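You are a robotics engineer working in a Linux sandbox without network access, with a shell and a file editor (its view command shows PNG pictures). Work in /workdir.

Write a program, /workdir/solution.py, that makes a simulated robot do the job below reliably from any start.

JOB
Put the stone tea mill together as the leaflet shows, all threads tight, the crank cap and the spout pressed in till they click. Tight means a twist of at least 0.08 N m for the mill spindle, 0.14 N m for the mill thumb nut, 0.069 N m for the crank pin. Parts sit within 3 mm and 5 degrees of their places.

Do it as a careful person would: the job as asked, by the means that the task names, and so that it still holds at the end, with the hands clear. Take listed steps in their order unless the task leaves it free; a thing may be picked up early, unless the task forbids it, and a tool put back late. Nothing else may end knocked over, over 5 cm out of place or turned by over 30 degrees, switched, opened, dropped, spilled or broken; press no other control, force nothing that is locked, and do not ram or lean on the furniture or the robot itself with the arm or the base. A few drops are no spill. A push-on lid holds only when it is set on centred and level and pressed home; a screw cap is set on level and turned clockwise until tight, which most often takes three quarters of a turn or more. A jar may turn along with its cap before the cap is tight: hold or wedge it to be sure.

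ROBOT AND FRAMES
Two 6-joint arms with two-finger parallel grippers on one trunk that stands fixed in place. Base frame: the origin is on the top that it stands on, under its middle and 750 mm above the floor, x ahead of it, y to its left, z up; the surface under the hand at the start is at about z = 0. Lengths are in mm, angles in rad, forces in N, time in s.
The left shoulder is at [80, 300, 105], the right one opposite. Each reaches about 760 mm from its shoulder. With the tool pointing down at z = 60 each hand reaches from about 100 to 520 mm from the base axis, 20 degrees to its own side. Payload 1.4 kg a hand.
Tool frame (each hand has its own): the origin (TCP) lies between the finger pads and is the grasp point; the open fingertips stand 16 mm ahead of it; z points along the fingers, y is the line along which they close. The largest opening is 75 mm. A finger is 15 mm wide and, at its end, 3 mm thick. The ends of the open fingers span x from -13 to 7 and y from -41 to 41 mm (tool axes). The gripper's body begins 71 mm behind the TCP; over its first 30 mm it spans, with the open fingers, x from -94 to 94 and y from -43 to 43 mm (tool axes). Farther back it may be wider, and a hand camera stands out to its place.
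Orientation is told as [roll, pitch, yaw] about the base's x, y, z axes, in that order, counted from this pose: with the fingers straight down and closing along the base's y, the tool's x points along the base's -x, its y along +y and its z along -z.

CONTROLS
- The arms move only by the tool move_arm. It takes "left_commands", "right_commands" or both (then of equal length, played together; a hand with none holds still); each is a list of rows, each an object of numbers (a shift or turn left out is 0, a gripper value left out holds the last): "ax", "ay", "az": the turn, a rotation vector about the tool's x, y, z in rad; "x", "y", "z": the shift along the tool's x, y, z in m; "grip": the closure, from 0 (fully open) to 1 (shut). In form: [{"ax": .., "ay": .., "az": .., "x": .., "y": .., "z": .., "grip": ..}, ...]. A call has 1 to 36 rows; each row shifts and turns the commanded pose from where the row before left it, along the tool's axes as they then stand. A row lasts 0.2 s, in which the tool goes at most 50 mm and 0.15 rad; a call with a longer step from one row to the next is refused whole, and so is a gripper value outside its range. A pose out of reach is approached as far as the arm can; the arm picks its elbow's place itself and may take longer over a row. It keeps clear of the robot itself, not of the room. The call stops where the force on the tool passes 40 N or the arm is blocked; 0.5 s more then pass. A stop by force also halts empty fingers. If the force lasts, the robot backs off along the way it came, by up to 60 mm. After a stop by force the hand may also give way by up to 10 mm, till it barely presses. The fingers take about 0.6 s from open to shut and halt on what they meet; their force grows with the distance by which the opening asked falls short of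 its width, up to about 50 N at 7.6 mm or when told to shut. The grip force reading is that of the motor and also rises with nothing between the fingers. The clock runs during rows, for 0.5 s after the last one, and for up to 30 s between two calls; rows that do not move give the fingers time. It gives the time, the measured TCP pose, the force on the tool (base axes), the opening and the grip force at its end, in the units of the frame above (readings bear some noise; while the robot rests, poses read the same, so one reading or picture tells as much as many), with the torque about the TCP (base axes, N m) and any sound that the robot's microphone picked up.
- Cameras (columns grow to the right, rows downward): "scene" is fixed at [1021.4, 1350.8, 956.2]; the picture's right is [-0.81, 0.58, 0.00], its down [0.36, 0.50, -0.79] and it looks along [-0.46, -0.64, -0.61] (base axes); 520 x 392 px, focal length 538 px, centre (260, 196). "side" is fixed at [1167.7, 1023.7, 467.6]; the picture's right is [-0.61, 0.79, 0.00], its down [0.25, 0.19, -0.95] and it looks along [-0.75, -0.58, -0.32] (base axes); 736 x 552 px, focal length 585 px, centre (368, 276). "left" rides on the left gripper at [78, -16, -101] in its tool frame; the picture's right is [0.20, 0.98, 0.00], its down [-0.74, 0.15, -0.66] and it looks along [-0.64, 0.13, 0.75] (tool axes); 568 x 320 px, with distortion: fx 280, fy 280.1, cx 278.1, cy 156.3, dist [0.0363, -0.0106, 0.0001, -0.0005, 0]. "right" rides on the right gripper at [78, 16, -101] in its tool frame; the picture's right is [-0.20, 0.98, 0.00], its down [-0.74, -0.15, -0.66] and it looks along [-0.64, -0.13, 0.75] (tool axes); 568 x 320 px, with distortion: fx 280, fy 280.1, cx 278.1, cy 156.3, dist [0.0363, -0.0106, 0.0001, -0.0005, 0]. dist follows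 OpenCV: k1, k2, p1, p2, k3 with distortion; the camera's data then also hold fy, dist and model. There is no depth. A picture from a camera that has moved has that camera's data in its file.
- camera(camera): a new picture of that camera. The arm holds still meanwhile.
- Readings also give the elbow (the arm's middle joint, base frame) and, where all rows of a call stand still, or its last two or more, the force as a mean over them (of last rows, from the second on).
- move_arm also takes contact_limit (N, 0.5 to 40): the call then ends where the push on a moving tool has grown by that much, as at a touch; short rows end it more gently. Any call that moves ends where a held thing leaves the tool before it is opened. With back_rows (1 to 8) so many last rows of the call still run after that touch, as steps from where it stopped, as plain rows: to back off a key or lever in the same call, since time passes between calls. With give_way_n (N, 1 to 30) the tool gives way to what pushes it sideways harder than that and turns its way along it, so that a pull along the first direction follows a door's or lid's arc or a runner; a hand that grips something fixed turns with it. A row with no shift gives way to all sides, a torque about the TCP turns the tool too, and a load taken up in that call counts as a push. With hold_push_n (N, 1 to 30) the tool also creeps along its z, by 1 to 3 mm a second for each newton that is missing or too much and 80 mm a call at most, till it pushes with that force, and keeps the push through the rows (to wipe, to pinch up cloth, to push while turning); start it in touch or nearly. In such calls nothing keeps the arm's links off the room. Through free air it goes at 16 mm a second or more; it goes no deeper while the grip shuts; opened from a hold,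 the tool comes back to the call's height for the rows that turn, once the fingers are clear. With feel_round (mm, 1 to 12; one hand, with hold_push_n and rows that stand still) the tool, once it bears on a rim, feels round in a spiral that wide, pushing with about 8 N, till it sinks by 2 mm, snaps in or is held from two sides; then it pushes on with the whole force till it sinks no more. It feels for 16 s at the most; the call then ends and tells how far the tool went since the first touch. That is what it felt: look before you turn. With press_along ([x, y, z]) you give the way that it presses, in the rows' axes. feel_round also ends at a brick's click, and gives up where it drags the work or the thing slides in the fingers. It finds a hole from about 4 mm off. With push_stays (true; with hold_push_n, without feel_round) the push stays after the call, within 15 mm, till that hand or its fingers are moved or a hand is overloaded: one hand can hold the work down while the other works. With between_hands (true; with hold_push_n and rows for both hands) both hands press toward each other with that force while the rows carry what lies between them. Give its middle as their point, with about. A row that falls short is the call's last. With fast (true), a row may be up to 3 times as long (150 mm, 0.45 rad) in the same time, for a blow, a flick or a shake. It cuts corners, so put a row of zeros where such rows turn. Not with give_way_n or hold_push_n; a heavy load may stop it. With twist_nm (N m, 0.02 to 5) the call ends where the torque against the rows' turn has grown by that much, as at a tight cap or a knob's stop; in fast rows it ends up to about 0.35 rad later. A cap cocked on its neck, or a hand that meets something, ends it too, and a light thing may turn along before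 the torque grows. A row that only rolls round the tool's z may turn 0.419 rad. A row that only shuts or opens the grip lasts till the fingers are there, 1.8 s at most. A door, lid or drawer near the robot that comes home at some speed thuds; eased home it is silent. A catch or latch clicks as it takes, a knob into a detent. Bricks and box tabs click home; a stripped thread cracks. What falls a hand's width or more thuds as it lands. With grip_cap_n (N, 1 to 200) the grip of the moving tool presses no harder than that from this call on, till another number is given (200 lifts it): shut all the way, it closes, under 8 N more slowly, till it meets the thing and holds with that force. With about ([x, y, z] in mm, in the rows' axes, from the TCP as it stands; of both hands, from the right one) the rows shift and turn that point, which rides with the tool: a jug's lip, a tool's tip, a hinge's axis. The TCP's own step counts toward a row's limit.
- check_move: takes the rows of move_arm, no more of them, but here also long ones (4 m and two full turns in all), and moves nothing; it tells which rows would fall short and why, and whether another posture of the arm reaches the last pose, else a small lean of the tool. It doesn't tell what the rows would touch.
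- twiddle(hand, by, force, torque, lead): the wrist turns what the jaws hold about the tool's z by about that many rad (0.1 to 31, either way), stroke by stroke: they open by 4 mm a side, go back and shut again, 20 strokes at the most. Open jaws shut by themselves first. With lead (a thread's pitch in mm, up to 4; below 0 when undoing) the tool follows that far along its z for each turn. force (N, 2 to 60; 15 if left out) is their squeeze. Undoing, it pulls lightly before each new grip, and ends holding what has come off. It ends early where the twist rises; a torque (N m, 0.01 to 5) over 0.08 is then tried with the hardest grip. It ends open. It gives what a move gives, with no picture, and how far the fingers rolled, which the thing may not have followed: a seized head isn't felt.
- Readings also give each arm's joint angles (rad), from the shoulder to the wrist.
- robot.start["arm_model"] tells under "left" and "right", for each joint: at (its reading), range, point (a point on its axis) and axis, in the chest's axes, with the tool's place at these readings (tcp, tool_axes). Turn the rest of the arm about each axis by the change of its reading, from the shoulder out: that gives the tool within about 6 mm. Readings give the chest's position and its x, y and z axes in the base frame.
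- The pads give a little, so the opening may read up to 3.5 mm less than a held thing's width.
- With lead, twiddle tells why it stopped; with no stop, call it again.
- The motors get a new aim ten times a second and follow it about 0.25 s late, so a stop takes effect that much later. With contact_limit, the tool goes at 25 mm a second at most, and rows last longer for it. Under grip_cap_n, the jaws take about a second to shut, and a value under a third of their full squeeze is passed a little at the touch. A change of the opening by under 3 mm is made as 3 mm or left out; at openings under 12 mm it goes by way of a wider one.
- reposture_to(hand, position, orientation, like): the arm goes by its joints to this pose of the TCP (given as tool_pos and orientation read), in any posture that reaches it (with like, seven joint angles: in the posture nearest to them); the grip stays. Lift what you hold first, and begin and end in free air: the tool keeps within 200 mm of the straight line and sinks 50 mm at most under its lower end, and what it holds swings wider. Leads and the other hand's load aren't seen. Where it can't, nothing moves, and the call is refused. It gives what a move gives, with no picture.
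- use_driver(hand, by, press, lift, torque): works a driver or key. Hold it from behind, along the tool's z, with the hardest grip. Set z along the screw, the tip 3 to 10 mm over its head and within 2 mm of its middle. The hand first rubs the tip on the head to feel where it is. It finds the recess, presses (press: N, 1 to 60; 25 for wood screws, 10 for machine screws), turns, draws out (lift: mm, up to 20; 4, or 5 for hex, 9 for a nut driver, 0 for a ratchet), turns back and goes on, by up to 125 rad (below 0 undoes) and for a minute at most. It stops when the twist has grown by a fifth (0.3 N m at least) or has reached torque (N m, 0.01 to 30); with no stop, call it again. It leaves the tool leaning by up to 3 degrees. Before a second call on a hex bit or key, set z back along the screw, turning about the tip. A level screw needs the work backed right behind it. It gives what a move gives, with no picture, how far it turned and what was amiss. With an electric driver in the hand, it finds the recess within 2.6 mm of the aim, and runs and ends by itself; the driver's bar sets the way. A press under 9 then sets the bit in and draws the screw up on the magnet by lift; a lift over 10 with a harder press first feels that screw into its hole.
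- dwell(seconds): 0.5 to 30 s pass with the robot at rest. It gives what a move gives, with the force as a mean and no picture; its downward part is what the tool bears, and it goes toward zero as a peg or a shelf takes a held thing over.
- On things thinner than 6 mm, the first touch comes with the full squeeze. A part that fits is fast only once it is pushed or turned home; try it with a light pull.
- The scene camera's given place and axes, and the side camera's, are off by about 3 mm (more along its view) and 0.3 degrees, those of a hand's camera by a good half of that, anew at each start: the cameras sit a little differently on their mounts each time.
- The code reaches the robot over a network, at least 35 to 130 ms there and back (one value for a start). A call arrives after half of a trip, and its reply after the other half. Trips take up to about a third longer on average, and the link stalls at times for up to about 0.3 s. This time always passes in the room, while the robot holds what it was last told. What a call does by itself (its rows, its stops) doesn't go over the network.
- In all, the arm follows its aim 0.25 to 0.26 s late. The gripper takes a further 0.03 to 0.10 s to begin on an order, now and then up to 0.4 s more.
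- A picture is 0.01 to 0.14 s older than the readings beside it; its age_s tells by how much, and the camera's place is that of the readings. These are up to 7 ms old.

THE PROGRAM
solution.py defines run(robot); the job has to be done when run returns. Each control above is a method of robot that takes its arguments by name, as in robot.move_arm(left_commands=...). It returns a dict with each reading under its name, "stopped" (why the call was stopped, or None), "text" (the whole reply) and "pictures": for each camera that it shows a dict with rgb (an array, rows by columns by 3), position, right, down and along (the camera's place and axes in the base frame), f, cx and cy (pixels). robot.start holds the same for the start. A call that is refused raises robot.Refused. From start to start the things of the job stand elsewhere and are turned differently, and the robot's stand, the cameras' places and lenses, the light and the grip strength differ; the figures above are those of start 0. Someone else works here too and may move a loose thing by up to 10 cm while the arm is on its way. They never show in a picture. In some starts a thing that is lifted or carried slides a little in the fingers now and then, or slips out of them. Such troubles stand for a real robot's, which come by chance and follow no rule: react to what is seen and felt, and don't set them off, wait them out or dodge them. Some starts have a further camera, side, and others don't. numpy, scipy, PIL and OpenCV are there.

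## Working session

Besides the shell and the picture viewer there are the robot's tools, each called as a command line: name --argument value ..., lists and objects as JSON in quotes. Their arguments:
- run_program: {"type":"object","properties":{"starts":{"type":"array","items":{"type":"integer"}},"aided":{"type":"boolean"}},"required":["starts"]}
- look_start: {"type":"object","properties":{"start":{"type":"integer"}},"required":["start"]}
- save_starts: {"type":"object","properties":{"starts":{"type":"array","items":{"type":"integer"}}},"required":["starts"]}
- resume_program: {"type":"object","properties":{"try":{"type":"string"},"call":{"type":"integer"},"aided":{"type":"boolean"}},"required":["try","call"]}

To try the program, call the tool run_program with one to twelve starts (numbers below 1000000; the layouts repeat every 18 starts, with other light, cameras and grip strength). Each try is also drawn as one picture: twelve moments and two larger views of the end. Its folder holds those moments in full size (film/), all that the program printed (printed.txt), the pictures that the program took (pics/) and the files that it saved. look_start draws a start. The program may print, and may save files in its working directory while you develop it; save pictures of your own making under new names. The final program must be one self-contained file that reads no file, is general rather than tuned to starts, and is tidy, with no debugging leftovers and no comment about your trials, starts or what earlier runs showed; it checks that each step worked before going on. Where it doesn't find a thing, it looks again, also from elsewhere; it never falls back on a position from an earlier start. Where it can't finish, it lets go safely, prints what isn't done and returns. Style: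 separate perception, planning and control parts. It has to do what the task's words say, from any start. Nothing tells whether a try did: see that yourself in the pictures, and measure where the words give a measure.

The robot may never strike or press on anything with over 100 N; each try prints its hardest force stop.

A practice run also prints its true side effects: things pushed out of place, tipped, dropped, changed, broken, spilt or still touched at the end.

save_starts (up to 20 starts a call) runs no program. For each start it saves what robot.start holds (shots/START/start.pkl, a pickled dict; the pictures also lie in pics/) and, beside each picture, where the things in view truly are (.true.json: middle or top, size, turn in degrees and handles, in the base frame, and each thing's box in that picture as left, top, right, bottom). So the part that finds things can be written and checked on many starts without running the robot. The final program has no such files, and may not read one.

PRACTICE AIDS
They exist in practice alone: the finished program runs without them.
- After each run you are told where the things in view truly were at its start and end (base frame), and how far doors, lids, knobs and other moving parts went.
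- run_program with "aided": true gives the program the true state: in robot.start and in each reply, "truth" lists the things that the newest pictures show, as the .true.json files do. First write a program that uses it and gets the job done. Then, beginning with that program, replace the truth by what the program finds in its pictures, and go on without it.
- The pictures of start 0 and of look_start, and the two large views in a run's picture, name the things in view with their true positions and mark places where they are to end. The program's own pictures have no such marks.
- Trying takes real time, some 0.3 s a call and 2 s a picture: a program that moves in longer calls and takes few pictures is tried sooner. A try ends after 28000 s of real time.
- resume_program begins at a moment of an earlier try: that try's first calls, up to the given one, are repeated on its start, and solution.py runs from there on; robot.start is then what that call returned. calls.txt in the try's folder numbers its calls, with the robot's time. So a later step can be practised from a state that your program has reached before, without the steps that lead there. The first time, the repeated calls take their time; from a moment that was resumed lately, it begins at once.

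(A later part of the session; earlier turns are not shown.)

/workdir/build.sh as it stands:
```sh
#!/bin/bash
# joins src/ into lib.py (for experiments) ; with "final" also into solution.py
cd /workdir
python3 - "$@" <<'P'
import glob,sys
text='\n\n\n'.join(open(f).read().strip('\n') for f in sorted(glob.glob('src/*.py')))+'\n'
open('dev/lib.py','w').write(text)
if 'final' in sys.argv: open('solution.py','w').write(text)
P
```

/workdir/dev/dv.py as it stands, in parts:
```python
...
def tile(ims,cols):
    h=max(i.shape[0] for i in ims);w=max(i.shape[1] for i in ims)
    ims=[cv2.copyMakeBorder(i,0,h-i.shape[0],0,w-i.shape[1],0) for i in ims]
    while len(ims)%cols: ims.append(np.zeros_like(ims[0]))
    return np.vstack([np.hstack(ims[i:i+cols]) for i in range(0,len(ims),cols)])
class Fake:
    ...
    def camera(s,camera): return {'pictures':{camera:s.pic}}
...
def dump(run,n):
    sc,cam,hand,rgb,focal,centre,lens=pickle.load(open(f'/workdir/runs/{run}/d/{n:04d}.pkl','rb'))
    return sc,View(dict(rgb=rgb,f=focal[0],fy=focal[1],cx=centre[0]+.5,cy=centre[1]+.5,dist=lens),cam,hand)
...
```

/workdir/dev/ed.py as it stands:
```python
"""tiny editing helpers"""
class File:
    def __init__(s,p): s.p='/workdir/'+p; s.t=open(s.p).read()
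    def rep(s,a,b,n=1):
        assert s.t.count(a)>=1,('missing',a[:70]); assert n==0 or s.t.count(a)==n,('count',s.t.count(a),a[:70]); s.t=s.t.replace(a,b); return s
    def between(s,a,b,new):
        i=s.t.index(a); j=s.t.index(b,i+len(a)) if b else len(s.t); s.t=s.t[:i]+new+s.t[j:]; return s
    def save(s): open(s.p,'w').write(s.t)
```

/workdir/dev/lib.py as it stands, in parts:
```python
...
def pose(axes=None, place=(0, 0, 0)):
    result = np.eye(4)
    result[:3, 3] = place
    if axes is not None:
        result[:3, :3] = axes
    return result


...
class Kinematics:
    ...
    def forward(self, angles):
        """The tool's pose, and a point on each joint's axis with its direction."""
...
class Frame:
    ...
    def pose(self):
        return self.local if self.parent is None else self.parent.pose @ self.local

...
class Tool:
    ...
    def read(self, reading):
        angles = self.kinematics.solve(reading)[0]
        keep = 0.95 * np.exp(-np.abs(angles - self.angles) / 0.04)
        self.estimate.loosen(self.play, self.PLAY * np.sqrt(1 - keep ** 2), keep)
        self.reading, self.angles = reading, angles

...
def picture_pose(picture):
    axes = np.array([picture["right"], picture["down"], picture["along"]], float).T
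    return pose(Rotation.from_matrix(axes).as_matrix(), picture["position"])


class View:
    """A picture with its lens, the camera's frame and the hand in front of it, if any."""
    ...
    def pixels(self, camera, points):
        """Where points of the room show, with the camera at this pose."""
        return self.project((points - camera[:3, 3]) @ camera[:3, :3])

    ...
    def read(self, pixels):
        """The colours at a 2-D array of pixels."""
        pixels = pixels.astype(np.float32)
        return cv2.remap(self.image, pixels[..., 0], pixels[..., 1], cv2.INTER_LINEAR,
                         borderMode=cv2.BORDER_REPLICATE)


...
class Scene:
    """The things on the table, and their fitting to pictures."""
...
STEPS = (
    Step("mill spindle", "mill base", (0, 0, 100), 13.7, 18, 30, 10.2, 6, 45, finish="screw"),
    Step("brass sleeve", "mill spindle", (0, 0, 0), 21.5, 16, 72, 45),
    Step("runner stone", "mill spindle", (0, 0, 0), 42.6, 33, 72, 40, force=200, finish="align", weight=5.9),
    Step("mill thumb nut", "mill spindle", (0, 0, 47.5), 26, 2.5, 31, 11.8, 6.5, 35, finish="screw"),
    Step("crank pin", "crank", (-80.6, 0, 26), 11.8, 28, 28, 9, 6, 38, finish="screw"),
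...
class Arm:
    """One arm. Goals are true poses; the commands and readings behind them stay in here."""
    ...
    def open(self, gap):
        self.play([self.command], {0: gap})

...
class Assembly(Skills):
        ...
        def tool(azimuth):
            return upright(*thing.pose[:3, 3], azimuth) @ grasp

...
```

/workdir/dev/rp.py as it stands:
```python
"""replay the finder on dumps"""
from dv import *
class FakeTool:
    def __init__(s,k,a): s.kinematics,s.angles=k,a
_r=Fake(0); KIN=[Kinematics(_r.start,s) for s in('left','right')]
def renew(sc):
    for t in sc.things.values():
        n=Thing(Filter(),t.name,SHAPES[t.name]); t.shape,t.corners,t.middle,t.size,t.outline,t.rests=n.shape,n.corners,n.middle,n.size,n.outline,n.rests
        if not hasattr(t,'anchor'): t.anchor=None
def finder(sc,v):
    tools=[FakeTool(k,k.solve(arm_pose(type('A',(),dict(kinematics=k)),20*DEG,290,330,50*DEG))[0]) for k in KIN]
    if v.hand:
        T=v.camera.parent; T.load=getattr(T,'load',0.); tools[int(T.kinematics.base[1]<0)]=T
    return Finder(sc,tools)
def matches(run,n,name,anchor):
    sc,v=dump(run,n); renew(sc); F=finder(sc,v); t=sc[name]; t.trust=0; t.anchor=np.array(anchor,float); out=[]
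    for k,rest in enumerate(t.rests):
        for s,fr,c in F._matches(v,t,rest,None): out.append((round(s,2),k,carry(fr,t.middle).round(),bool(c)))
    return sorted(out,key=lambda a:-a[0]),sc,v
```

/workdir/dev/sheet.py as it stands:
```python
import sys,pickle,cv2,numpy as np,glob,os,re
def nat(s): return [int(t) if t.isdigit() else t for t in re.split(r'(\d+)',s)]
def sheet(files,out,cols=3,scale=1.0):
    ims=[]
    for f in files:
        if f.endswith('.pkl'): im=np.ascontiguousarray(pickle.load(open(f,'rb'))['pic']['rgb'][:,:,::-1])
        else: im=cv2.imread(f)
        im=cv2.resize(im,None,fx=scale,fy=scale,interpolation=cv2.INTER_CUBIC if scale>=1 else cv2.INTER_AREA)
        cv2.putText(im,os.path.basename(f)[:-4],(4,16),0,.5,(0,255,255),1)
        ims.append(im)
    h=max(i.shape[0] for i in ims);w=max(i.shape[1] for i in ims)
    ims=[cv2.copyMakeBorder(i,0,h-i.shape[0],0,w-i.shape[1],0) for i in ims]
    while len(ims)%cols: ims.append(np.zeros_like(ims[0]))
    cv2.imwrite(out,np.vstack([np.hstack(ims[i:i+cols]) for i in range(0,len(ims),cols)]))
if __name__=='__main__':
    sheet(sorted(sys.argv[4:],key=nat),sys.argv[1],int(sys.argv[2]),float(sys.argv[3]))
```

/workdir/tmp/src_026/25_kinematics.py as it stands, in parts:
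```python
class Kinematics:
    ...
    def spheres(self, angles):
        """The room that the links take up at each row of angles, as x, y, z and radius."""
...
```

View /workdir/tmp/a.png

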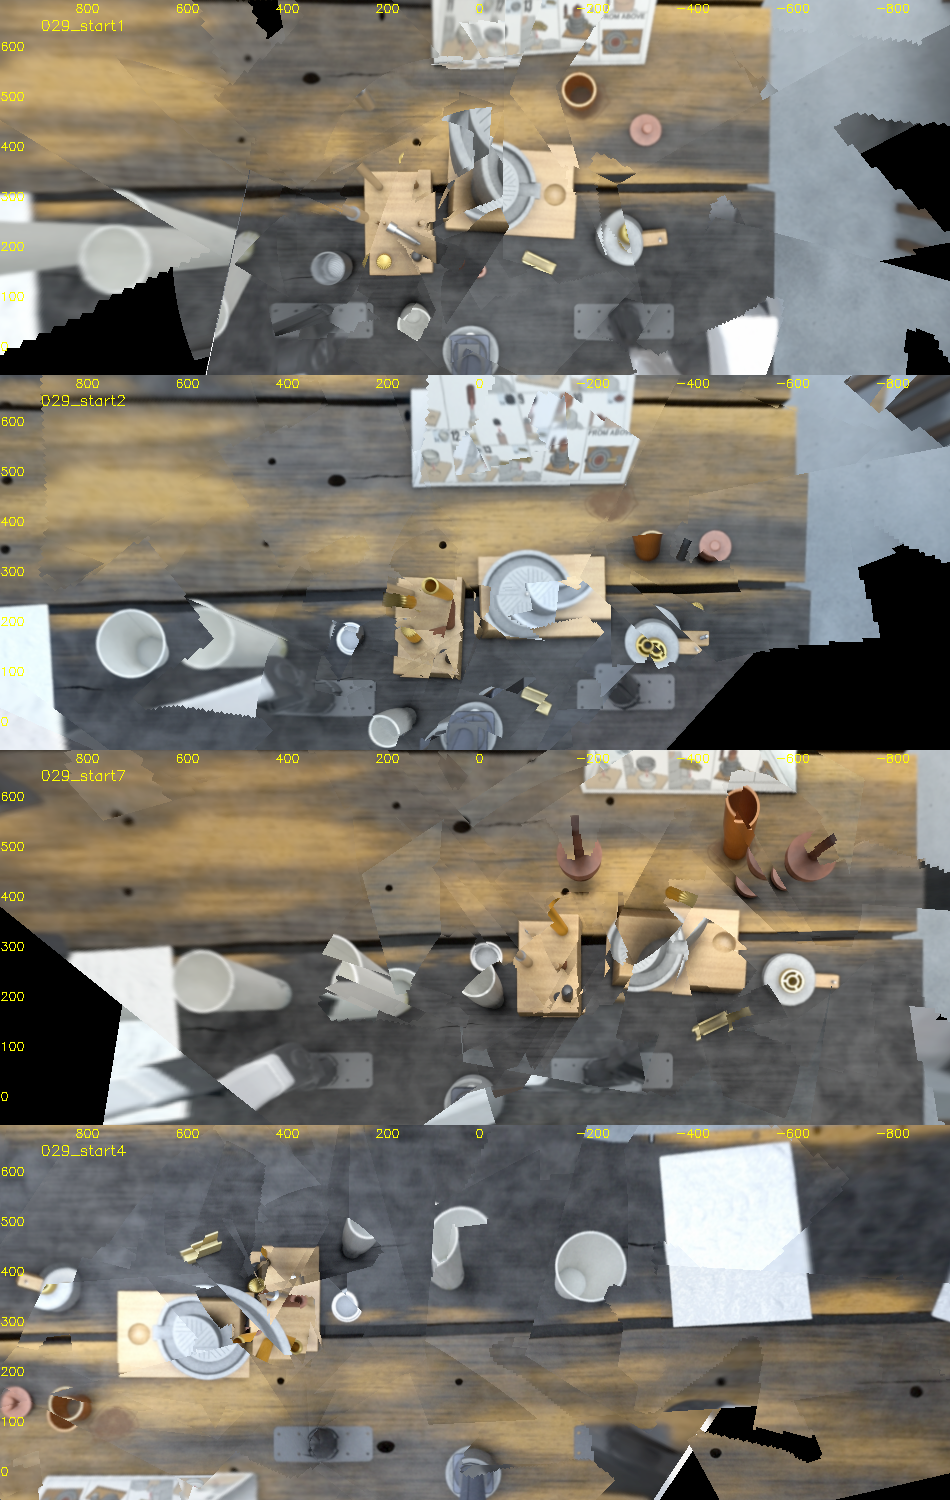

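```bash
cd /workdir && awk '$1+0>=459 && $1+0<=562 || /plan|DOUBT|TROUBLE|TRUTH/' runs/029_start5/log.txt | awk '/DROPPED crank pin/{f=1} f' | cut -c1-230 | sed -n 1,5p;  sed -n '/DROPPED crank pin/,$p' runs/029_start5/log.txt | cut -c1-210 | grep -v "look_out\|park.travel" | head -150
```

```text
DROPPED crank pin row 4 call 459
TROUBLE crank pin | dropped | call 459 in inner.bring
 460 1021.7 l recover.pause        n3  p(321,393,148) lag(3.7,-0.2,-0.7) F(-1,-0,-0) Tz-0.01 g0.0/33  
 461 1023.1 l let_go.go            n4  p(299,387,191) lag(2.0,-0.3,-3.3) F(-0,1,-2) Tz-0.03 g0.0/33  
 464        scan base!0.92(280,527) board!0.97(333,352) stone!0.90(364,811) nut!0.73(153,520) grip!0.86(154,134) cap!0.67(371,476) hopper!1.05(99,699) lid!0.87(191,828) bowl!1.02(398,237) sieve!0.91(311,200) sp
TRUTH pin call 464 ([299.0, 312.0, 17.0], 105.0) est (295,311,18) tilt 94 trust 2
        plan transfer left cost 6.4 w12/36 stop (198,-141) cpu5.4
 466 1036.8 l reach_for.travel     n9  p(283,307,97) lag(0.4,0.0,2.3) F(1,1,0) Tz0.04 g35.5/0  
 467        look reach_for.look   cam(-0.0,-0.0,-0.3) base=0.90 board=1.00 spindle=0.83 sleeve=0.89 cap=0.35 bowl=0.97 sieve=0.98 
 467        need pin=0.40 guesses 2 moved (0.0,0.0,0.0) 0.0deg
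        DOUBT crank pin
        DOUBT peg board
TROUBLE crank pin | the crank pin isn't where it was | call 467 in inner.bring.pick.reach_for.look
 468 1038.7 l recover.pause        n3  p(282,307,96) lag(-0.1,0.0,1.2) F(1,0,1) Tz0.03 g35.5/0  
 471        scan base!0.92(280,527) board!0.97(333,352) stone!0.90(364,811) nut!0.73(153,520) grip!0.86(154,134) cap!0.67(371,475) hopper!1.05(99,699) lid!0.87(191,828) bowl!1.02(398,237) sieve!0.91(311,200) sp
TRUTH pin call 471 ([299.0, 312.0, 17.0], 105.0) est (296,311,18) tilt 94 trust 2
        plan transfer left cost 6.6 w66/75 stop (241,93) cpu5.0
 473 1058.1 l reach_for.travel     n29 p(298,307,99) lag(1.1,0.6,2.3) F(-1,0,0) Tz0.04 g74.5/0  
 474        look reach_for.look   cam(0.1,0.3,-0.3) board=1.00 spindle=0.89 grip=0.94 bowl=0.99 sieve=1.00 spout=0.75 
 474        need pin=0.72 guesses 2 moved (0.0,-0.6,-0.0) 0.2deg
 475 1059.9 l reach_for.go         n3  p(297,310,52) lag(3.1,-1.0,1.5) F(1,-1,0) Tz0.03 g74.5/0  
 476        look reach_for.look   cam(0.8,-0.2,0.0) board=1.00 spindle=0.88 sieve=1.00 
 476        need pin=0.39 guesses 2 moved (0.0,0.0,0.0) 0.0deg
        DOUBT crank pin
        DOUBT peg board
TROUBLE crank pin | the crank pin isn't where it was | call 476 in inner.bring.pick.reach_for.look
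 477 1061.5 l recover.pause        n3  p(297,309,51) lag(1.9,-1.0,0.5) F(0,-0,-0) Tz-0.03 g74.5/0  
 478 1062.9 l let_go.go            n4  p(298,307,97) lag(2.1,1.0,-2.8) F(1,1,-2) Tz-0.02 g74.5/0  
 482        scan base!0.92(280,527) board!1.05(334,353) stone!0.90(364,811) nut!0.73(153,520) grip!0.86(154,133) cap!0.67(371,476) hopper!1.05(99,699) lid!0.87(191,828) bowl!1.02(398,237) sieve!0.91(311,200) sp
TRUTH pin call 482 ([299.0, 312.0, 17.0], 105.0) est (294,310,18) tilt 94 trust 2
        plan transfer left cost 6.6 w12/36 stop (171,-33) cpu5.6
 484 1088.0 l reach_for.travel     n25 p(300,312,100) lag(2.4,1.4,3.5) F(2,1,0) Tz-0.03 g35.5/0  
 485        look reach_for.look   cam(0.8,0.5,-0.4) base=0.91 board=1.00 spindle=0.86 sleeve=0.91 bowl=0.95 sieve=1.00 
 485        need pin=0.76 guesses 2 moved (2.1,1.3,0.0) 0.1deg
 486 1089.8 l reach_for.go         n3  p(295,312,52) lag(2.9,1.1,2.2) F(1,-0,2) Tz0.02 g35.5/0  
 487        look reach_for.look   cam(0.6,0.0,-0.6) base=0.74 board=0.90 spindle=0.88 sleeve=0.84 bowl=0.94 sieve=0.98 
 487        need pin=0.30 guesses 2 moved (0.0,0.0,0.0) 0.0deg
        DOUBT crank pin
        DOUBT peg board
TROUBLE crank pin | the crank pin isn't where it was | call 487 in inner.bring.pick.reach_for.look
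 488 1091.4 l recover.pause        n3  p(295,311,52) lag(2.6,0.6,2.3) F(-0,-0,1) Tz0.00 g35.5/0  
 489 1092.8 l let_go.go            n4  p(299,311,98) lag(1.8,-0.7,-1.7) F(-1,0,-0) Tz0.00 g35.5/0  
 492        scan base!0.92(280,527) board!0.96(333,353) stone!0.90(364,811) nut!0.73(153,520) grip!0.86(154,133) cap!0.67(371,476) hopper!1.05(99,699) lid!0.87(191,828) bowl!1.02(398,237) sieve!0.91(311,200) sp
TRUTH pin call 492 ([299.0, 312.0, 17.0], 105.0) est (295,311,18) tilt 94 trust 2
        plan transfer left cost 6.9 w66/75 stop (248,88) cpu4.5
 494 1111.0 l reach_for.travel     n27 p(294,333,96) lag(3.2,1.2,1.3) F(2,1,0) Tz0.04 g74.5/0  
 495        look reach_for.look   cam(-0.1,0.5,-0.3) board=0.99 spindle=0.85 grip=0.99 bowl=1.00 sieve=0.96 spout=0.76 cup=1.00 
 495        need pin=0.50 guesses 2 moved (0.4,-1.1,0.2) 0.2deg
 496 1112.8 l reach_for.go         n3  p(293,321,55) lag(2.2,1.3,2.9) F(-0,1,1) Tz0.01 g74.5/0  
 497        look reach_for.look   cam(-0.0,0.4,0.1) board=1.00 spindle=0.86 grip=1.00 bowl=0.98 sieve=0.89 
 497        need pin=0.53 guesses 2 moved (0.4,-0.5,0.0) 0.1deg
 498 1114.3 l reach_for.go         n2  p(295,316,35) lag(2.0,2.2,4.1) F(-0,1,4) Tz-0.02 g74.4/0  
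 499 1115.2 l reach_for.go         n1  p(295,316,35) lag(2.1,4.8,11.3) F(-2,2,9) Tz-0.04 g74.3/0  
 500 1116.0 l settle.slide         n1  p(295,315,34) lag(2.3,7.0,18.1) F(-5,2,16) Tz0.04 g74.2/0  
 501 1116.8 l settle.slide         n1  p(295,314,33) lag(2.5,8.4,23.9) F(-6,1,20) Tz0.07 g74.0/0  
 502 1118.1 l pick.close           n1  p(299,315,33) lag(5.8,8.9,23.5) F(-3,1,19) Tz0.04 g64.4/34  
 503 1119.7 l pick.lift            n5  p(299,315,33) lag(5.7,8.9,8.0) F(-3,1,6) Tz0.07 g64.4/34  
 504 1120.7 l lift.go              n2  p(293,308,45) lag(-0.3,2.5,-1.1) F(-0,-0,-2) Tz-0.01 g64.4/34  
 505        look pick.look        cam(0.1,0.3,-0.3) board=0.88 spindle=0.86 grip=1.00 bowl=0.94 sieve=0.95 spout=0.68 board(1.6,0.0,0.0) spindle(1.8,-0.4,0.0)
 505        need pin=0.38 guesses 18 moved (0.0,0.0,0.0) 0.0deg
 507 1127.3 l put_down.travel      n21 p(226,71,56) lag(2.5,0.2,2.9) F(0,0,0) Tz0.00 g64.4/34  
 508        look put_down.look    cam(-0.3,-0.1,-0.1) sieve=0.95 spout=0.78 cup=1.00 
 508        need pin=0.41 guesses 19 moved (0.0,0.0,0.0) 0.0deg
 509 1129.7 l put_down.go          n2  p(225,73,29) lag(3.2,1.6,1.3) F(1,-2,0) Tz0.01 g64.4/34  
 510 1131.0 l put_down.slide       n3  p(224,72,25) lag(2.1,0.6,6.9) F(0,1,4) Tz0.00 g64.4/34  
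 511 1132.4 l let_go.open          n1  p(224,73,25) lag(2.3,1.0,7.1) F(0,0,-0) Tz0.03 g75.0/0  
 512 1133.8 l let_go.go            n4  p(214,77,64) lag(1.9,1.1,-2.0) F(-0,0,-1) Tz-0.04 g75.0/0  
 513        look bring.look       cam(0.1,0.0,-0.1) bowl=0.77 sieve=0.98 spout=0.86 cup=1.00 
 513        need pin=0.56 guesses 2 moved (3.0,1.9,0.1) 0.2deg
        plan transfer right cost 1.3 w12/36 stop (190,-110) cpu7.0
 517 1151.0 r reach_for.travel     n24 p(184,26,67) lag(0.7,1.8,1.6) F(-0,0,0) Tz0.01 g36.0/0  
 518        look reach_for.look   cam(-0.2,-1.0,-0.8) base=0.79 board=0.98 spindle=0.79 sleeve=0.82 nut=0.92 grip=0.90 lid=0.76 bowl=0.54 sieve=0.80 spout=0.69 cup=0.93 
 518        need pin=0.54 guesses 2 moved (1.9,8.5,0.1) 1.2deg
 519 1152.9 r reach_for.go         n3  p(209,51,34) lag(-0.1,-0.2,-0.2) F(-2,-1,-0) Tz-0.02 g36.0/0  
 520        look reach_for.look   cam(-1.2,-0.1,-0.2) base=0.80 board=0.91 spindle=0.87 sleeve=1.00 grip=0.70 bowl=0.50 sieve=0.76 spout=0.82 cup=0.95 
 520        need pin=0.48 guesses 2 moved (0.0,0.1,0.1) 0.1deg
 521 1154.6 r reach_for.go         n2  p(221,64,21) lag(0.7,-0.5,-1.0) F(0,-1,0) Tz-0.02 g36.0/0  
 522 1155.4 r reach_for.go         n1  p(222,68,17) lag(1.4,0.4,-0.4) F(-1,-1,1) Tz0.00 g36.0/0  
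 523 1157.8 r pick.close           n1  p(223,69,18) lag(1.9,1.4,0.4) F(-1,-1,1) Tz-0.04 g10.9/34  
 524 1159.4 r pick.lift            n5  p(221,65,25) lag(0.0,-2.4,-8.4) F(0,1,-0) Tz0.01 g10.9/34  
 525 1160.4 r lift.go              n2  p(222,67,48) lag(-0.5,-4.1,-8.1) F(1,2,-2) Tz-0.06 g10.9/34  
 526        look pick.look        cam(-0.5,-0.2,-0.6) base=0.81 board=0.99 spindle=0.78 sleeve=0.93 grip=0.79 bowl=0.53 sieve=0.91 spout=0.69 cup=0.85 
 526        need pin=0.38 guesses 20 moved (0.0,0.0,0.0) 0.0deg
 529 1172.4 r put_down.travel      n40 p(218,-115,84) lag(22.9,4.2,12.3) F(-2,1,5) Tz0.02 g10.9/34  the right forearm leant on something, up to 23 N
 530        need pin=0.55 guesses 29 moved (-0.3,0.1,0.7) 0.9deg
 531 1175.6 r put_down.go          n3  p(219,-113,64) lag(22.7,6.7,15.2) F(-5,1,9) Tz0.02 g10.9/35  the right forearm leant on something, up to 34 N | hardest press of base, trunk or arm so far: 33 N
 532 1178.1 r put_down.slide       n7  p(246,-105,38) lag(48.9,14.5,14.3) F(1,0,2) Tz0.07 g10.9/35 stopped in row 7 (right hand): the force on the tool passed its limit at 44 N (the readings are from after the 
TROUBLE crank pin | the right arm stopped in row 7 (right hand): the force on the tool passed its limit at 44 N (the readings are  | call 532 in inner.bring.put_down.slide
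 533 1179.3 r recover.pause        n3  p(245,-105,38) lag(-0.1,-0.1,0.0) F(2,-1,2) Tz0.06 g10.9/34  hardest press of base, trunk or arm so far: 38 N
 534 1180.9 r recover.lift         n5  p(238,-106,48) lag(-7.7,-0.9,-6.3) F(1,-0,-1) Tz-0.02 g10.9/34  hardest press of base, trunk or arm so far: 38 N
 535 1182.0 r lift.go              n2  p(245,-105,80) lag(-7.1,0.1,-7.3) F(-0,-0,-2) Tz0.02 g10.9/34  hardest press of base, trunk or arm so far: 38 N
TRUTH pin call 535 ([249.0, -95.0, 75.0], 44.0) est (242,-94,70) tilt 17 trust 2
 537 1185.3 r put_down.travel      n12 p(230,53,75) lag(-1.1,-2.8,2.3) F(-2,-2,-0) Tz0.02 g10.9/34  hardest press of base, trunk or arm so far: 38 N
 538        look put_down.look    cam(1.4,-0.8,0.4) grip=0.91 sieve=0.96 spout=0.91 
 538        need pin=0.43 guesses 30 moved (0.0,0.0,0.0) 0.0deg
 539 1188.6 r put_down.go          n2  p(234,58,51) lag(2.1,-1.1,2.8) F(-2,-1,-1) Tz-0.04 g10.9/35  hardest press of base, trunk or arm so far: 38 N
 540 1189.8 r put_down.slide       n3  p(235,58,40) lag(3.5,-0.5,3.8) F(0,-1,0) Tz-0.01 g10.9/35  hardest press of base, trunk or arm so far: 38 N
 541 1190.8 r let_go.open          n1  p(235,58,39) lag(3.6,-0.3,2.6) F(1,-0,-1) Tz-0.01 g25.9/0  hardest press of base, trunk or arm so far: 38 N
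 542 1192.2 r let_go.go            n4  p(249,27,70) lag(-1.4,0.2,0.5) F(-1,0,-1) Tz-0.02 g25.9/0  hardest press of base, trunk or arm so far: 38 N
        plan transfer left cost 0.1 w12/36 stop False cpu0.2
 546 1204.8 l reach_for.travel     n15 p(213,95,110) lag(4.3,-0.1,2.1) F(1,0,1) Tz-0.03 g36.2/0  hardest press of base, trunk or arm so far: 38 N
 547        look reach_for.look   cam(-0.2,0.3,-0.1) sieve=1.00 cup=1.00 
 547        need pin=0.83 guesses 0 moved (1.5,-1.6,0.1) 0.0deg
 548 1206.3 l reach_for.go         n3  p(224,77,71) lag(6.3,-1.8,3.5) F(-0,-1,1) Tz0.02 g36.2/0  hardest press of base, trunk or arm so far: 38 N
 549        look reach_for.look   cam(0.1,0.4,-0.0) sieve=0.96 cup=1.00 
 549        need pin=0.82 guesses 0 moved (-0.3,0.0,0.2) 0.0deg
 550 1207.6 l reach_for.go         n2  p(226,74,51) lag(5.0,-1.1,3.2) F(0,-0,1) Tz-0.02 g36.2/0  hardest press of base, trunk or arm so far: 38 N
 551 1208.4 l reach_for.go         n1  p(227,69,44) lag(4.4,-1.2,2.6) F(-0,1,1) Tz0.00 g36.2/0  hardest press of base, trunk or arm so far: 38 N
 552 1210.0 l pick.close           n1  p(227,69,43) lag(4.5,-1.8,1.7) F(0,0,0) Tz0.02 g11.0/38  hardest press of base, trunk or arm so far: 38 N
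 553 1211.7 l pick.lift            n5  p(225,72,54) lag(2.6,1.2,-3.8) F(-0,0,-1) Tz0.01 g11.0/37  hardest press of base, trunk or arm so far: 38 N
 554 1212.7 l lift.go              n2  p(227,70,84) lag(2.7,2.3,-3.2) F(-0,1,-1) Tz0.03 g11.0/37  hardest press of base, trunk or arm so far: 38 N
 555        look pick.look        cam(-0.5,-0.0,-0.1) sieve=0.88 cup=1.00 
 555        need pin=0.86 guesses 0 moved (-1.2,-0.6,0.3) 0.0deg
 557 1215.2 l put_down.travel      n6  p(226,68,75) lag(2.9,-0.4,2.1) F(1,-0,1) Tz-0.01 g11.0/37  hardest press of base, trunk or arm so far: 38 N
 558        look put_down.look    cam(-0.3,-0.2,0.1) cup=1.00 
 558        need pin=0.89 guesses 0 moved (-0.0,0.0,0.1) 0.1deg
 559 1216.4 l put_down.go          n2  p(224,70,50) lag(3.8,0.5,1.6) F(-0,0,-1) Tz-0.01 g11.0/38  hardest press of base, trunk or arm so far: 38 N
 560 1217.7 l put_down.slide       n3  p(223,70,43) lag(3.1,0.5,5.0) F(0,0,5) Tz-0.01 g11.0/37  hardest press of base, trunk or arm so far: 38 N
 561 1219.1 l let_go.open          n1  p(224,71,43) lag(3.4,0.8,5.2) F(-1,-0,-1) Tz0.00 g26.0/0  hardest press of base, trunk or arm so far: 38 N
 562 1220.5 l let_go.go            n4  p(213,87,80) lag(1.8,-0.2,-2.9) F(-0,1,-1) Tz-0.02 g26.0/0  hardest press of base, trunk or arm so far: 38 N
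END pin call 562 ([232.0, 68.0, 33.0], 39.0) est (226,67,33) tilt 0 trust 2
```

```bash
cd /workdir && cat src/25_kinematics.py; python3 - <<'P'
import sys; sys.path.insert(0,'/workdir/dev')
from dv import *
sc,v=dump('029_start5',530)
for t in sc.known: print(t.name,t.trust,t.pose[:3,3].round())
T=v.camera.parent; print(T.pose.round(2),T.angles); print(T.kinematics.spheres(T.angles[None]).round())
P
ls runs/029_start5/film runs/029_start5 | head -60
```

```text
class Kinematics:
    """One arm's joints: a turn about the vertical, three pitch joints, the wrist's yaw and the roll."""

    def __init__(self, start, side):
        model = start["arm_model"][side]
        used = [i for i, axis in enumerate(model["axis"]) if np.linalg.norm(axis) > 0.5]
        chest = np.array(start["chest position"], float)
        self.rest = np.array(model["at"], float)[used]
        self.low, self.high = np.array(model["range"], float)[used].T
        self.points = np.array(model["point"], float)[used] + chest
        self.axes = unit(np.array(model["axis"], float)[used])
        self.tool = pose(Rotation.from_matrix(np.array(model["tool_axes"]).T).as_matrix(), model["tcp"] + chest)
        self.base = self.points[0, :2]
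        self.level = np.r_[0, self.rest[1:4], np.pi / 2, 0]
        self.level[3] -= turn_vector(self.forward(self.level)[0][:3, :3] @ DOWN)[1]
        tool, points, axes = self.forward(self.level)
        self.signs = np.sign(axes[range(6), (2, 1, 1, 1, 0, 2)])
        wrist = np.array([points[5, 0], points[5, 1], points[4, 2]])
        self.wrist = carry(inverse(tool), wrist)
        plane = [complex(p[0] - self.base[0], p[2]) for p in (*points[1:4], wrist)]
        self.shoulder, self.links = plane[0], np.diff(plane)

    def forward(self, angles):
        """The tool's pose, and a point on each joint's axis with its direction."""
        frame, points, axes = np.eye(4), [], []
        for point, axis, swing in zip(self.points, self.axes, turn(self.axes * (angles - self.rest)[:, None])):
            points.append(carry(frame, point))
            axes.append(frame[:3, :3] @ axis)
            frame = frame @ pose(swing, point - swing @ point)
        return frame @ self.tool, np.array(points), np.array(axes)

    def solve(self, tools):
        """The joint angles for one pose or many, and how far the elbow is from its limits (below 0: beyond)."""
        x, y, z = np.moveaxis(tools[..., :3, :3] @ self.wrist + tools[..., :3, 3] - (*self.base, 0), -1, 0)
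        heading = np.arctan2(y, x)
        m, cos, sin = tools[..., :3, :3] @ DOWN, np.cos(heading)[..., None], np.sin(heading)[..., None]
        ahead, aside = cos * m[..., 0, :] + sin * m[..., 1, :], cos * m[..., 1, :] - sin * m[..., 0, :]
        pitch, yaw = np.arctan2(ahead[..., 2], m[..., 2, 2]), -np.arcsin(np.clip(aside[..., 2], -1, 1))
        roll = np.arctan2(aside[..., 0], aside[..., 1])
        upper, fore, neck = self.links
        span = np.hypot(x, y) + 1j * z - neck * np.exp(-1j * pitch) - self.shoulder
        cosine = (abs(span) ** 2 - abs(upper) ** 2 - abs(fore) ** 2) / (2 * abs(upper) * abs(fore))
        elbow = np.angle(fore / upper) + np.arccos(np.clip(cosine, -1, 1))
        shoulder = -np.angle(span / (upper + fore * np.exp(-1j * elbow)))
        swings = np.stack([heading, shoulder, elbow, pitch - shoulder - elbow, yaw, roll], -1)
        return self.level + self.signs * swings, 3 * (1 - abs(cosine))

    def margin(self, angles):
        return np.minimum(angles - self.low, self.high - angles).min(-1)

    def spheres(self, angles):
        """The room that the links take up at each row of angles, as x, y, z and radius."""
        swings = (angles - self.level) * self.signs
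        bends = np.exp(-1j * np.cumsum(swings[:, 1:4], axis=1))
        joints = self.shoulder + np.c_[np.zeros(len(angles)), np.cumsum(self.links * bends, axis=1)]
        shares = np.linspace(0.25, 1, 4)
        plane = np.hstack([joints[:, [k]] + shares * (joints[:, [k + 1]] - joints[:, [k]]) for k in range(3)])
        return np.stack([self.base[0] + plane.real * np.cos(swings[:, :1]),
                         self.base[1] + plane.real * np.sin(swings[:, :1]), plane.imag, 0 * plane.imag + 50], -1)
mill base 2 [280. 526.  -0.]
peg board 2 [334. 352.  -0.]
mill spindle 2 [266. 318.  10.]
brass sleeve 2 [266. 386.  10.]
runner stone 2 [364. 810.  -0.]
crank 2 [364. 810.  -0.]
mill thumb nut 2 [153. 519.  -0.]
crank pin 2 [ 217. -107.   39.]
crank grip 2 [153. 133.   0.]
crank cap 2 [371. 475.  -0.]
copper hopper 2 [ 99. 699.   0.]
hopper lid 2 [191. 827.  -0.]
powder bowl 2 [398. 236.   0.]
powder sieve 2 [311. 200.   0.]
bamboo spout 2 [226. 167.   0.]
paper cup 2 [391.  45.  -0.]
leaflet 2 [-111.  678.    1.]
other paper cup 2 [ 381. -195.    0.]
[[  -0.43    0.86   -0.28  216.81]
 [   0.56    0.49    0.66 -115.69]
 [   0.71    0.13   -0.7    82.25]
 [   0.      0.      0.      1.  ]] [ 0.25 -0.01  2.36  0.9   0.8   1.13]
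[[[  78. -295.  171.   50.]
  [  77. -295.  237.   50.]
  [  77. -296.  303.   50.]
  [  76. -296.  369.   50.]
  [ 128. -283.  337.   50.]
  [ 181. -269.  305.   50.]
  [ 233. -256.  272.   50.]
  [ 286. -243.  240.   50.]
  [ 284. -243.  222.   50.]
  [ 282. -244.  204.   50.]
  [ 281. -244.  185.   50.]
  [ 279. -245.  167.   50.]]]
runs/029_start5:
calls.txt
d
film
film.png
log.txt
pics
printed.txt
solution.py
v

runs/029_start5/film:
00_0s.png
01_55s.png
02_92s.png
03_142s.png
04_218s.png
05_313s.png
06_477s.png
07_595s.png
08_720s.png
09_863s.png
10_1010s.png
11_1225s.png
```

```bash
cd /workdir && grep -n "^ 52[7-9]\|^ 53[0-2]" runs/029_start5/log.txt | cut -c1-700; sed -n '527,534p' runs/029_start5/calls.txt | cut -c1-300; python3 - <<'P'
import sys; sys.path.insert(0,'/workdir/dev')
from rp import *
print(KIN[1].low,KIN[1].high, KIN[1].links, KIN[1].wrist, KIN[1].points)
P
python3 dev/sheet.py tmp/a.png 2 0.6 runs/029_start5/v/0526.jpg runs/029_start5/v/0530.jpg runs/029_start5/film/11_1225s.png runs/029_start5/v/0538.jpg
```

```text
510: 529 1172.4 r put_down.travel      n40 p(218,-115,84) lag(22.9,4.2,12.3) F(-2,1,5) Tz0.02 g10.9/34  the right forearm leant on something, up to 23 N
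511: 530        need pin=0.55 guesses 29 moved (-0.3,0.1,0.7) 0.9deg
512: 531 1175.6 r put_down.go          n3  p(219,-113,64) lag(22.7,6.7,15.2) F(-5,1,9) Tz0.02 g10.9/35  the right forearm leant on something, up to 34 N | hardest press of base, trunk or arm so far: 33 N
513: 532 1178.1 r put_down.slide       n7  p(246,-105,38) lag(48.9,14.5,14.3) F(1,0,2) Tz0.07 g10.9/35 stopped in row 7 (right hand): the force on the tool passed its limit at 44 N (the readings are from after the stop); the commanded pose is now the measured one the right forearm leant on something, up to 38 N | hardest press of base, trunk or arm so far: 38 N
527 1163.1 s check_move
528 1170.9 s move_arm
529 1172.4 s move_arm
530 1172.5 s camera
531 1175.6 s move_arm
532 1178.1 s move_arm
533 1179.3 s move_arm
534 1180.9 s move_arm
[-2.58 -1.54  0.03 -1.54  0.03 -2.06] [3.02 2.06 3.05 1.54 3.11 2.06] [ 19.9 +263.3j  252.21  -1.7j    0.01 -74.02j] [ -44.01   -0.03 -166.29] [[  60.1 -300.2   64.1]
 [  80.1 -300.   105. ]
 [ 100.  -299.9  368.3]
 [ 352.2 -298.   366.6]
 [ 390.4 -297.7  291.9]
 [ 350.3 -297.7  257.3]]
```

View /workdir/tmp/a.png

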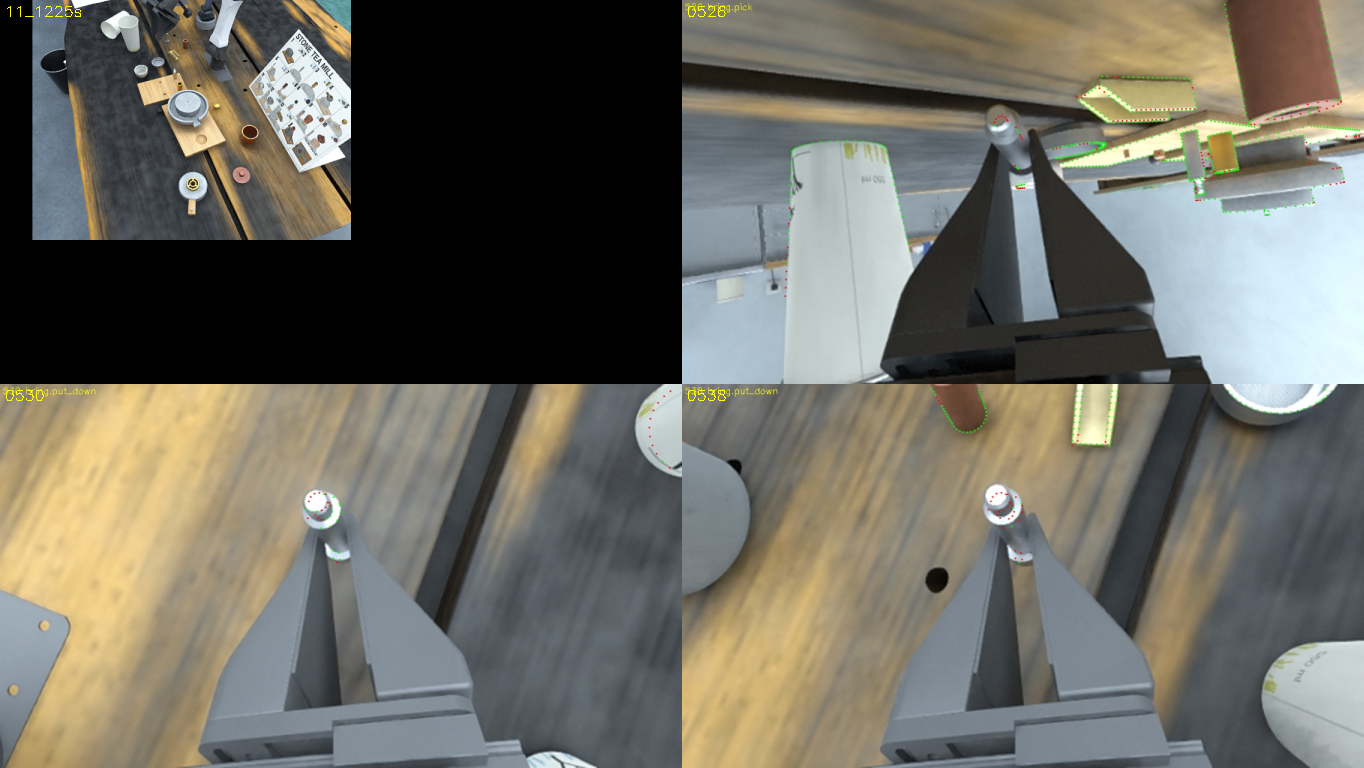

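```bash
cd /workdir && python3 - <<'P'
import sys; sys.path.insert(0,'/workdir/dev')
from dv import *
ims=[]
for k in (0,1,7):
  r=Fake(k)
  for cam in ('side',):
    if cam not in r.start['pictures']: continue
    p=r.start['pictures'][cam]; v=View(p,None); C=picture_pose(p); S=4
    im=cv2.resize(p['rgb'][:,:,::-1],None,fx=S,fy=S,interpolation=cv2.INTER_CUBIC)
    a=Arm(r,'left',Scene()); sp=a.kinematics.spheres(a.tool.angles[None])[0]
    for s in sp[6:]:
        c=(v.pixels(C,s[:3])+.5)*S; rad=s[3]*v.focal[0]/np.linalg.norm(s[:3]-C[:3,3])*S
        cv2.circle(im,tuple(c.astype(int).tolist()),int(rad),(0,255,255),1)
    for q in a.kinematics.forward(a.tool.angles)[1][3:]:
        cv2.circle(im,tuple(((v.pixels(C,q)+.5)*S).astype(int).tolist()),3,(0,0,255),-1)
    c=((v.pixels(C,sp[-1,:3])+.5)*S).astype(int); ims.append(im[max(c[1]-330,0):c[1]+370,c[0]-350:c[0]+350]); print(k,C[:3,3],sp[-1],v.focal[0]/np.linalg.norm(sp[-1,:3]-C[:3,3])*S)
cv2.imwrite('tmp/a.png',tile(ims,2))
P
```

```text
0 [1167.7 1023.7  467.6] [442.75 297.2  287.14  50.  ] 2.245132124437069
1 [-260.8 -765.4  532.5] [442.93 297.45 282.45  50.  ] 1.889454124849171
7 [ -181.7 -1444.3   402.9] [442.53 297.64 286.65  50.  ] 1.6359820007057884
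```

View /workdir/tmp/a.png

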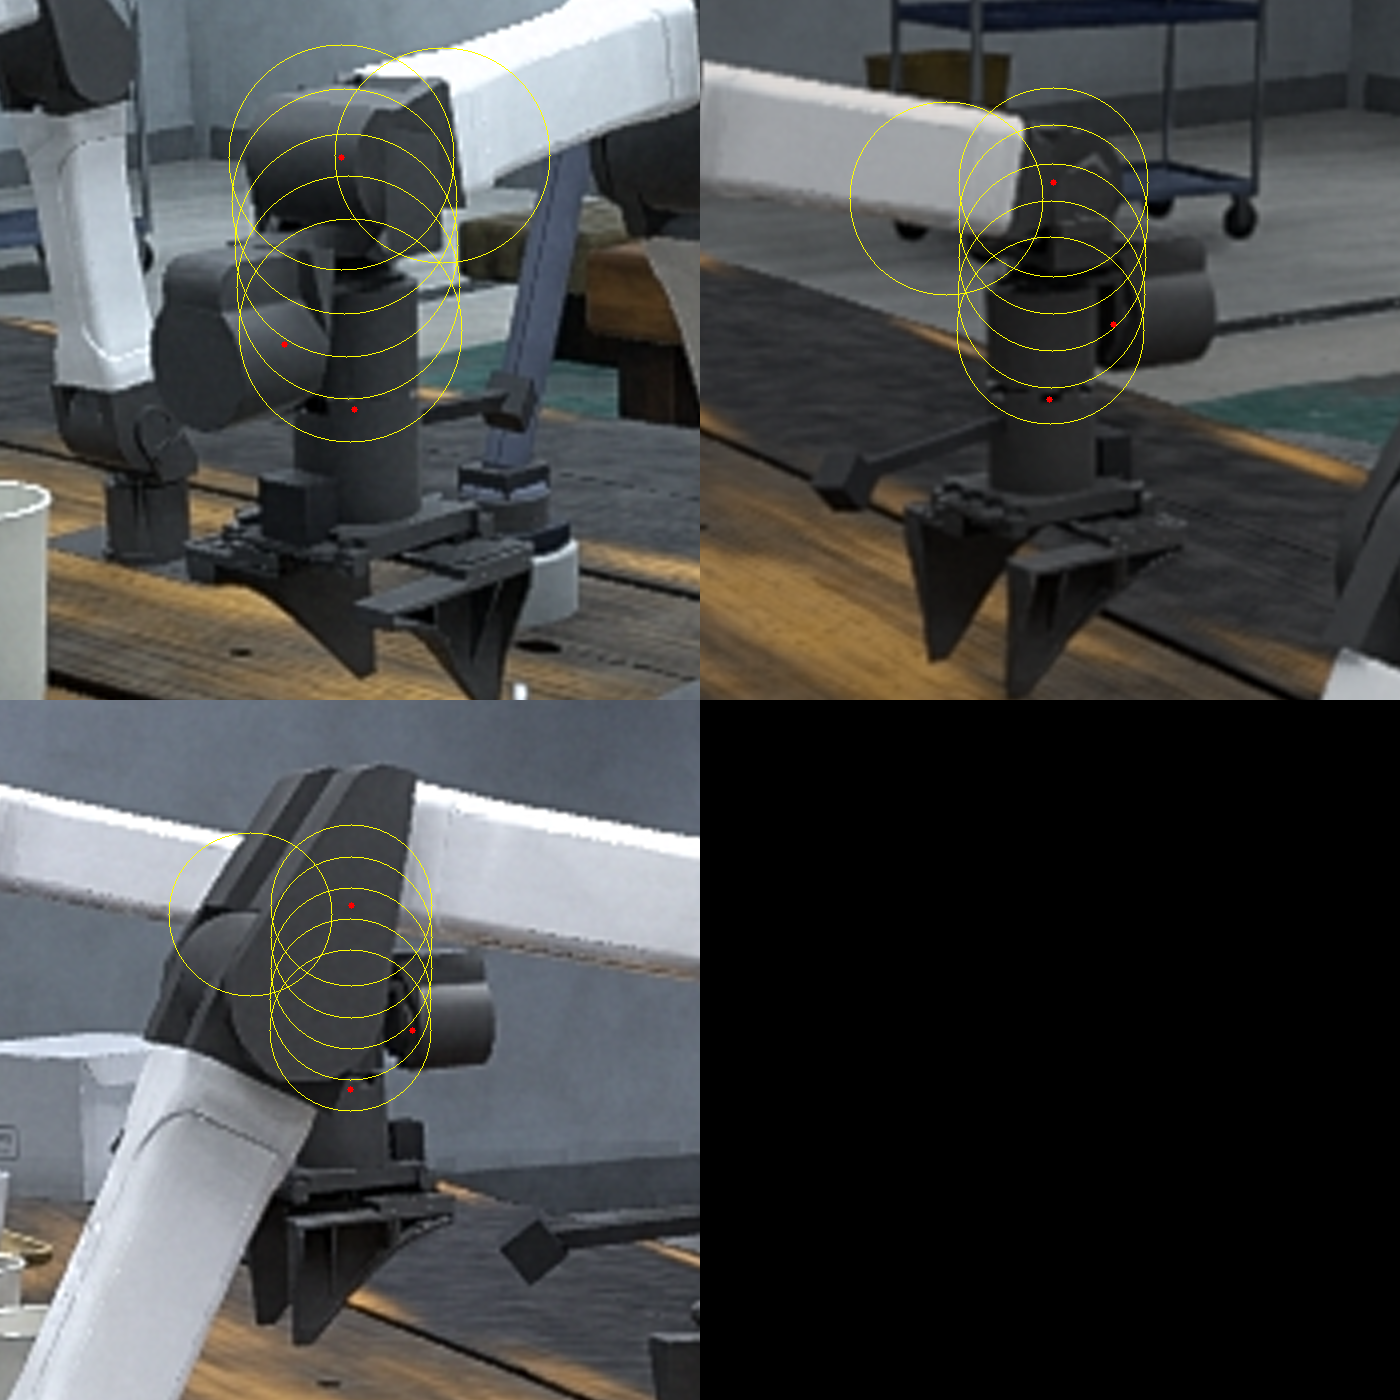

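```bash
cd /workdir && python3 - <<'P'
import sys; sys.path.insert(0,'dev')
from ed import File
f=File('src/25_kinematics.py')
f.rep('''        """The room that the links take up at each row of angles, as x, y, z and radius."""''','''        """The room that the links and the wrist's motor take up at each row of angles, as x, y, z and radius."""''')
f.rep('''        shares = np.linspace(0.25, 1, 4)
        plane = np.hstack([joints[:, [k]] + shares * (joints[:, [k + 1]] - joints[:, [k]]) for k in range(3)])
''','''        shares = [(0.25, 0.5, 0.75, 1)] * 2 + [(0.5, 1, 1 + 0.72j)]
        plane = np.hstack([joints[:, [k]] + shares[k] * (joints[:, [k + 1]] - joints[:, [k]]) for k in range(3)])
''')
f.save()
P
./build.sh
cat > dev/events.py <<'P'
"""drop events of the stress runs: (run, part, first call, last call, true centre)"""
from rp import *
import ast
FULL={s.name.split()[-1]:s.name for s in STEPS}
def events(pattern='029_*'):
    out=[]
    for d in sorted(glob.glob(f'/workdir/runs/{pattern}'),key=nat):
        L=open(d+'/log.txt').read().split('\n'); run=os.path.basename(d); cur=None
        for l in L:
            m=re.match(r'DROPPED (.*) row \d+ call (\d+)',l)
            if m: cur=dict(run=run,name=m[1],lo=int(m[2]),hi=None,p=None,scans=[],looks=[],ok=False); out.append(cur); continue
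            if not cur: continue
            m=re.match(r'(TRUTH|END) (\w+) call (\d+) (\(\[.*?\], .*?\))',l)
            if m and cur['p'] is None: cur['p'],cur['yaw']=ast.literal_eval(m[4])[:2]
            m=re.match(r' *(\d+) +scan ',l)
            if m: cur['scans'].append(int(m[1]))
            m=re.match(r' *(\d+) +need ',l)
            if m: cur['looks'].append(int(m[1]))
            if 'pick.close' in l: cur['ok']=True; cur=None
            elif l.startswith('END'): cur=None
    return out
if __name__=='__main__':
    for e in events(sys.argv[1] if len(sys.argv)>1 else '029_*'): print(e['run'][4:],e['name'].split()[-1],e['lo'],e['p'],'scans',len(e['scans']),'looks',len(e['looks']),'' if e['ok'] else 'FAILED')
P
cd dev && python3 events.py | column -c 200
```

```text
bash: column: command not found
Exception ignored on flushing sys.stdout:
BrokenPipeError: [Errno 32] Broken pipe
```

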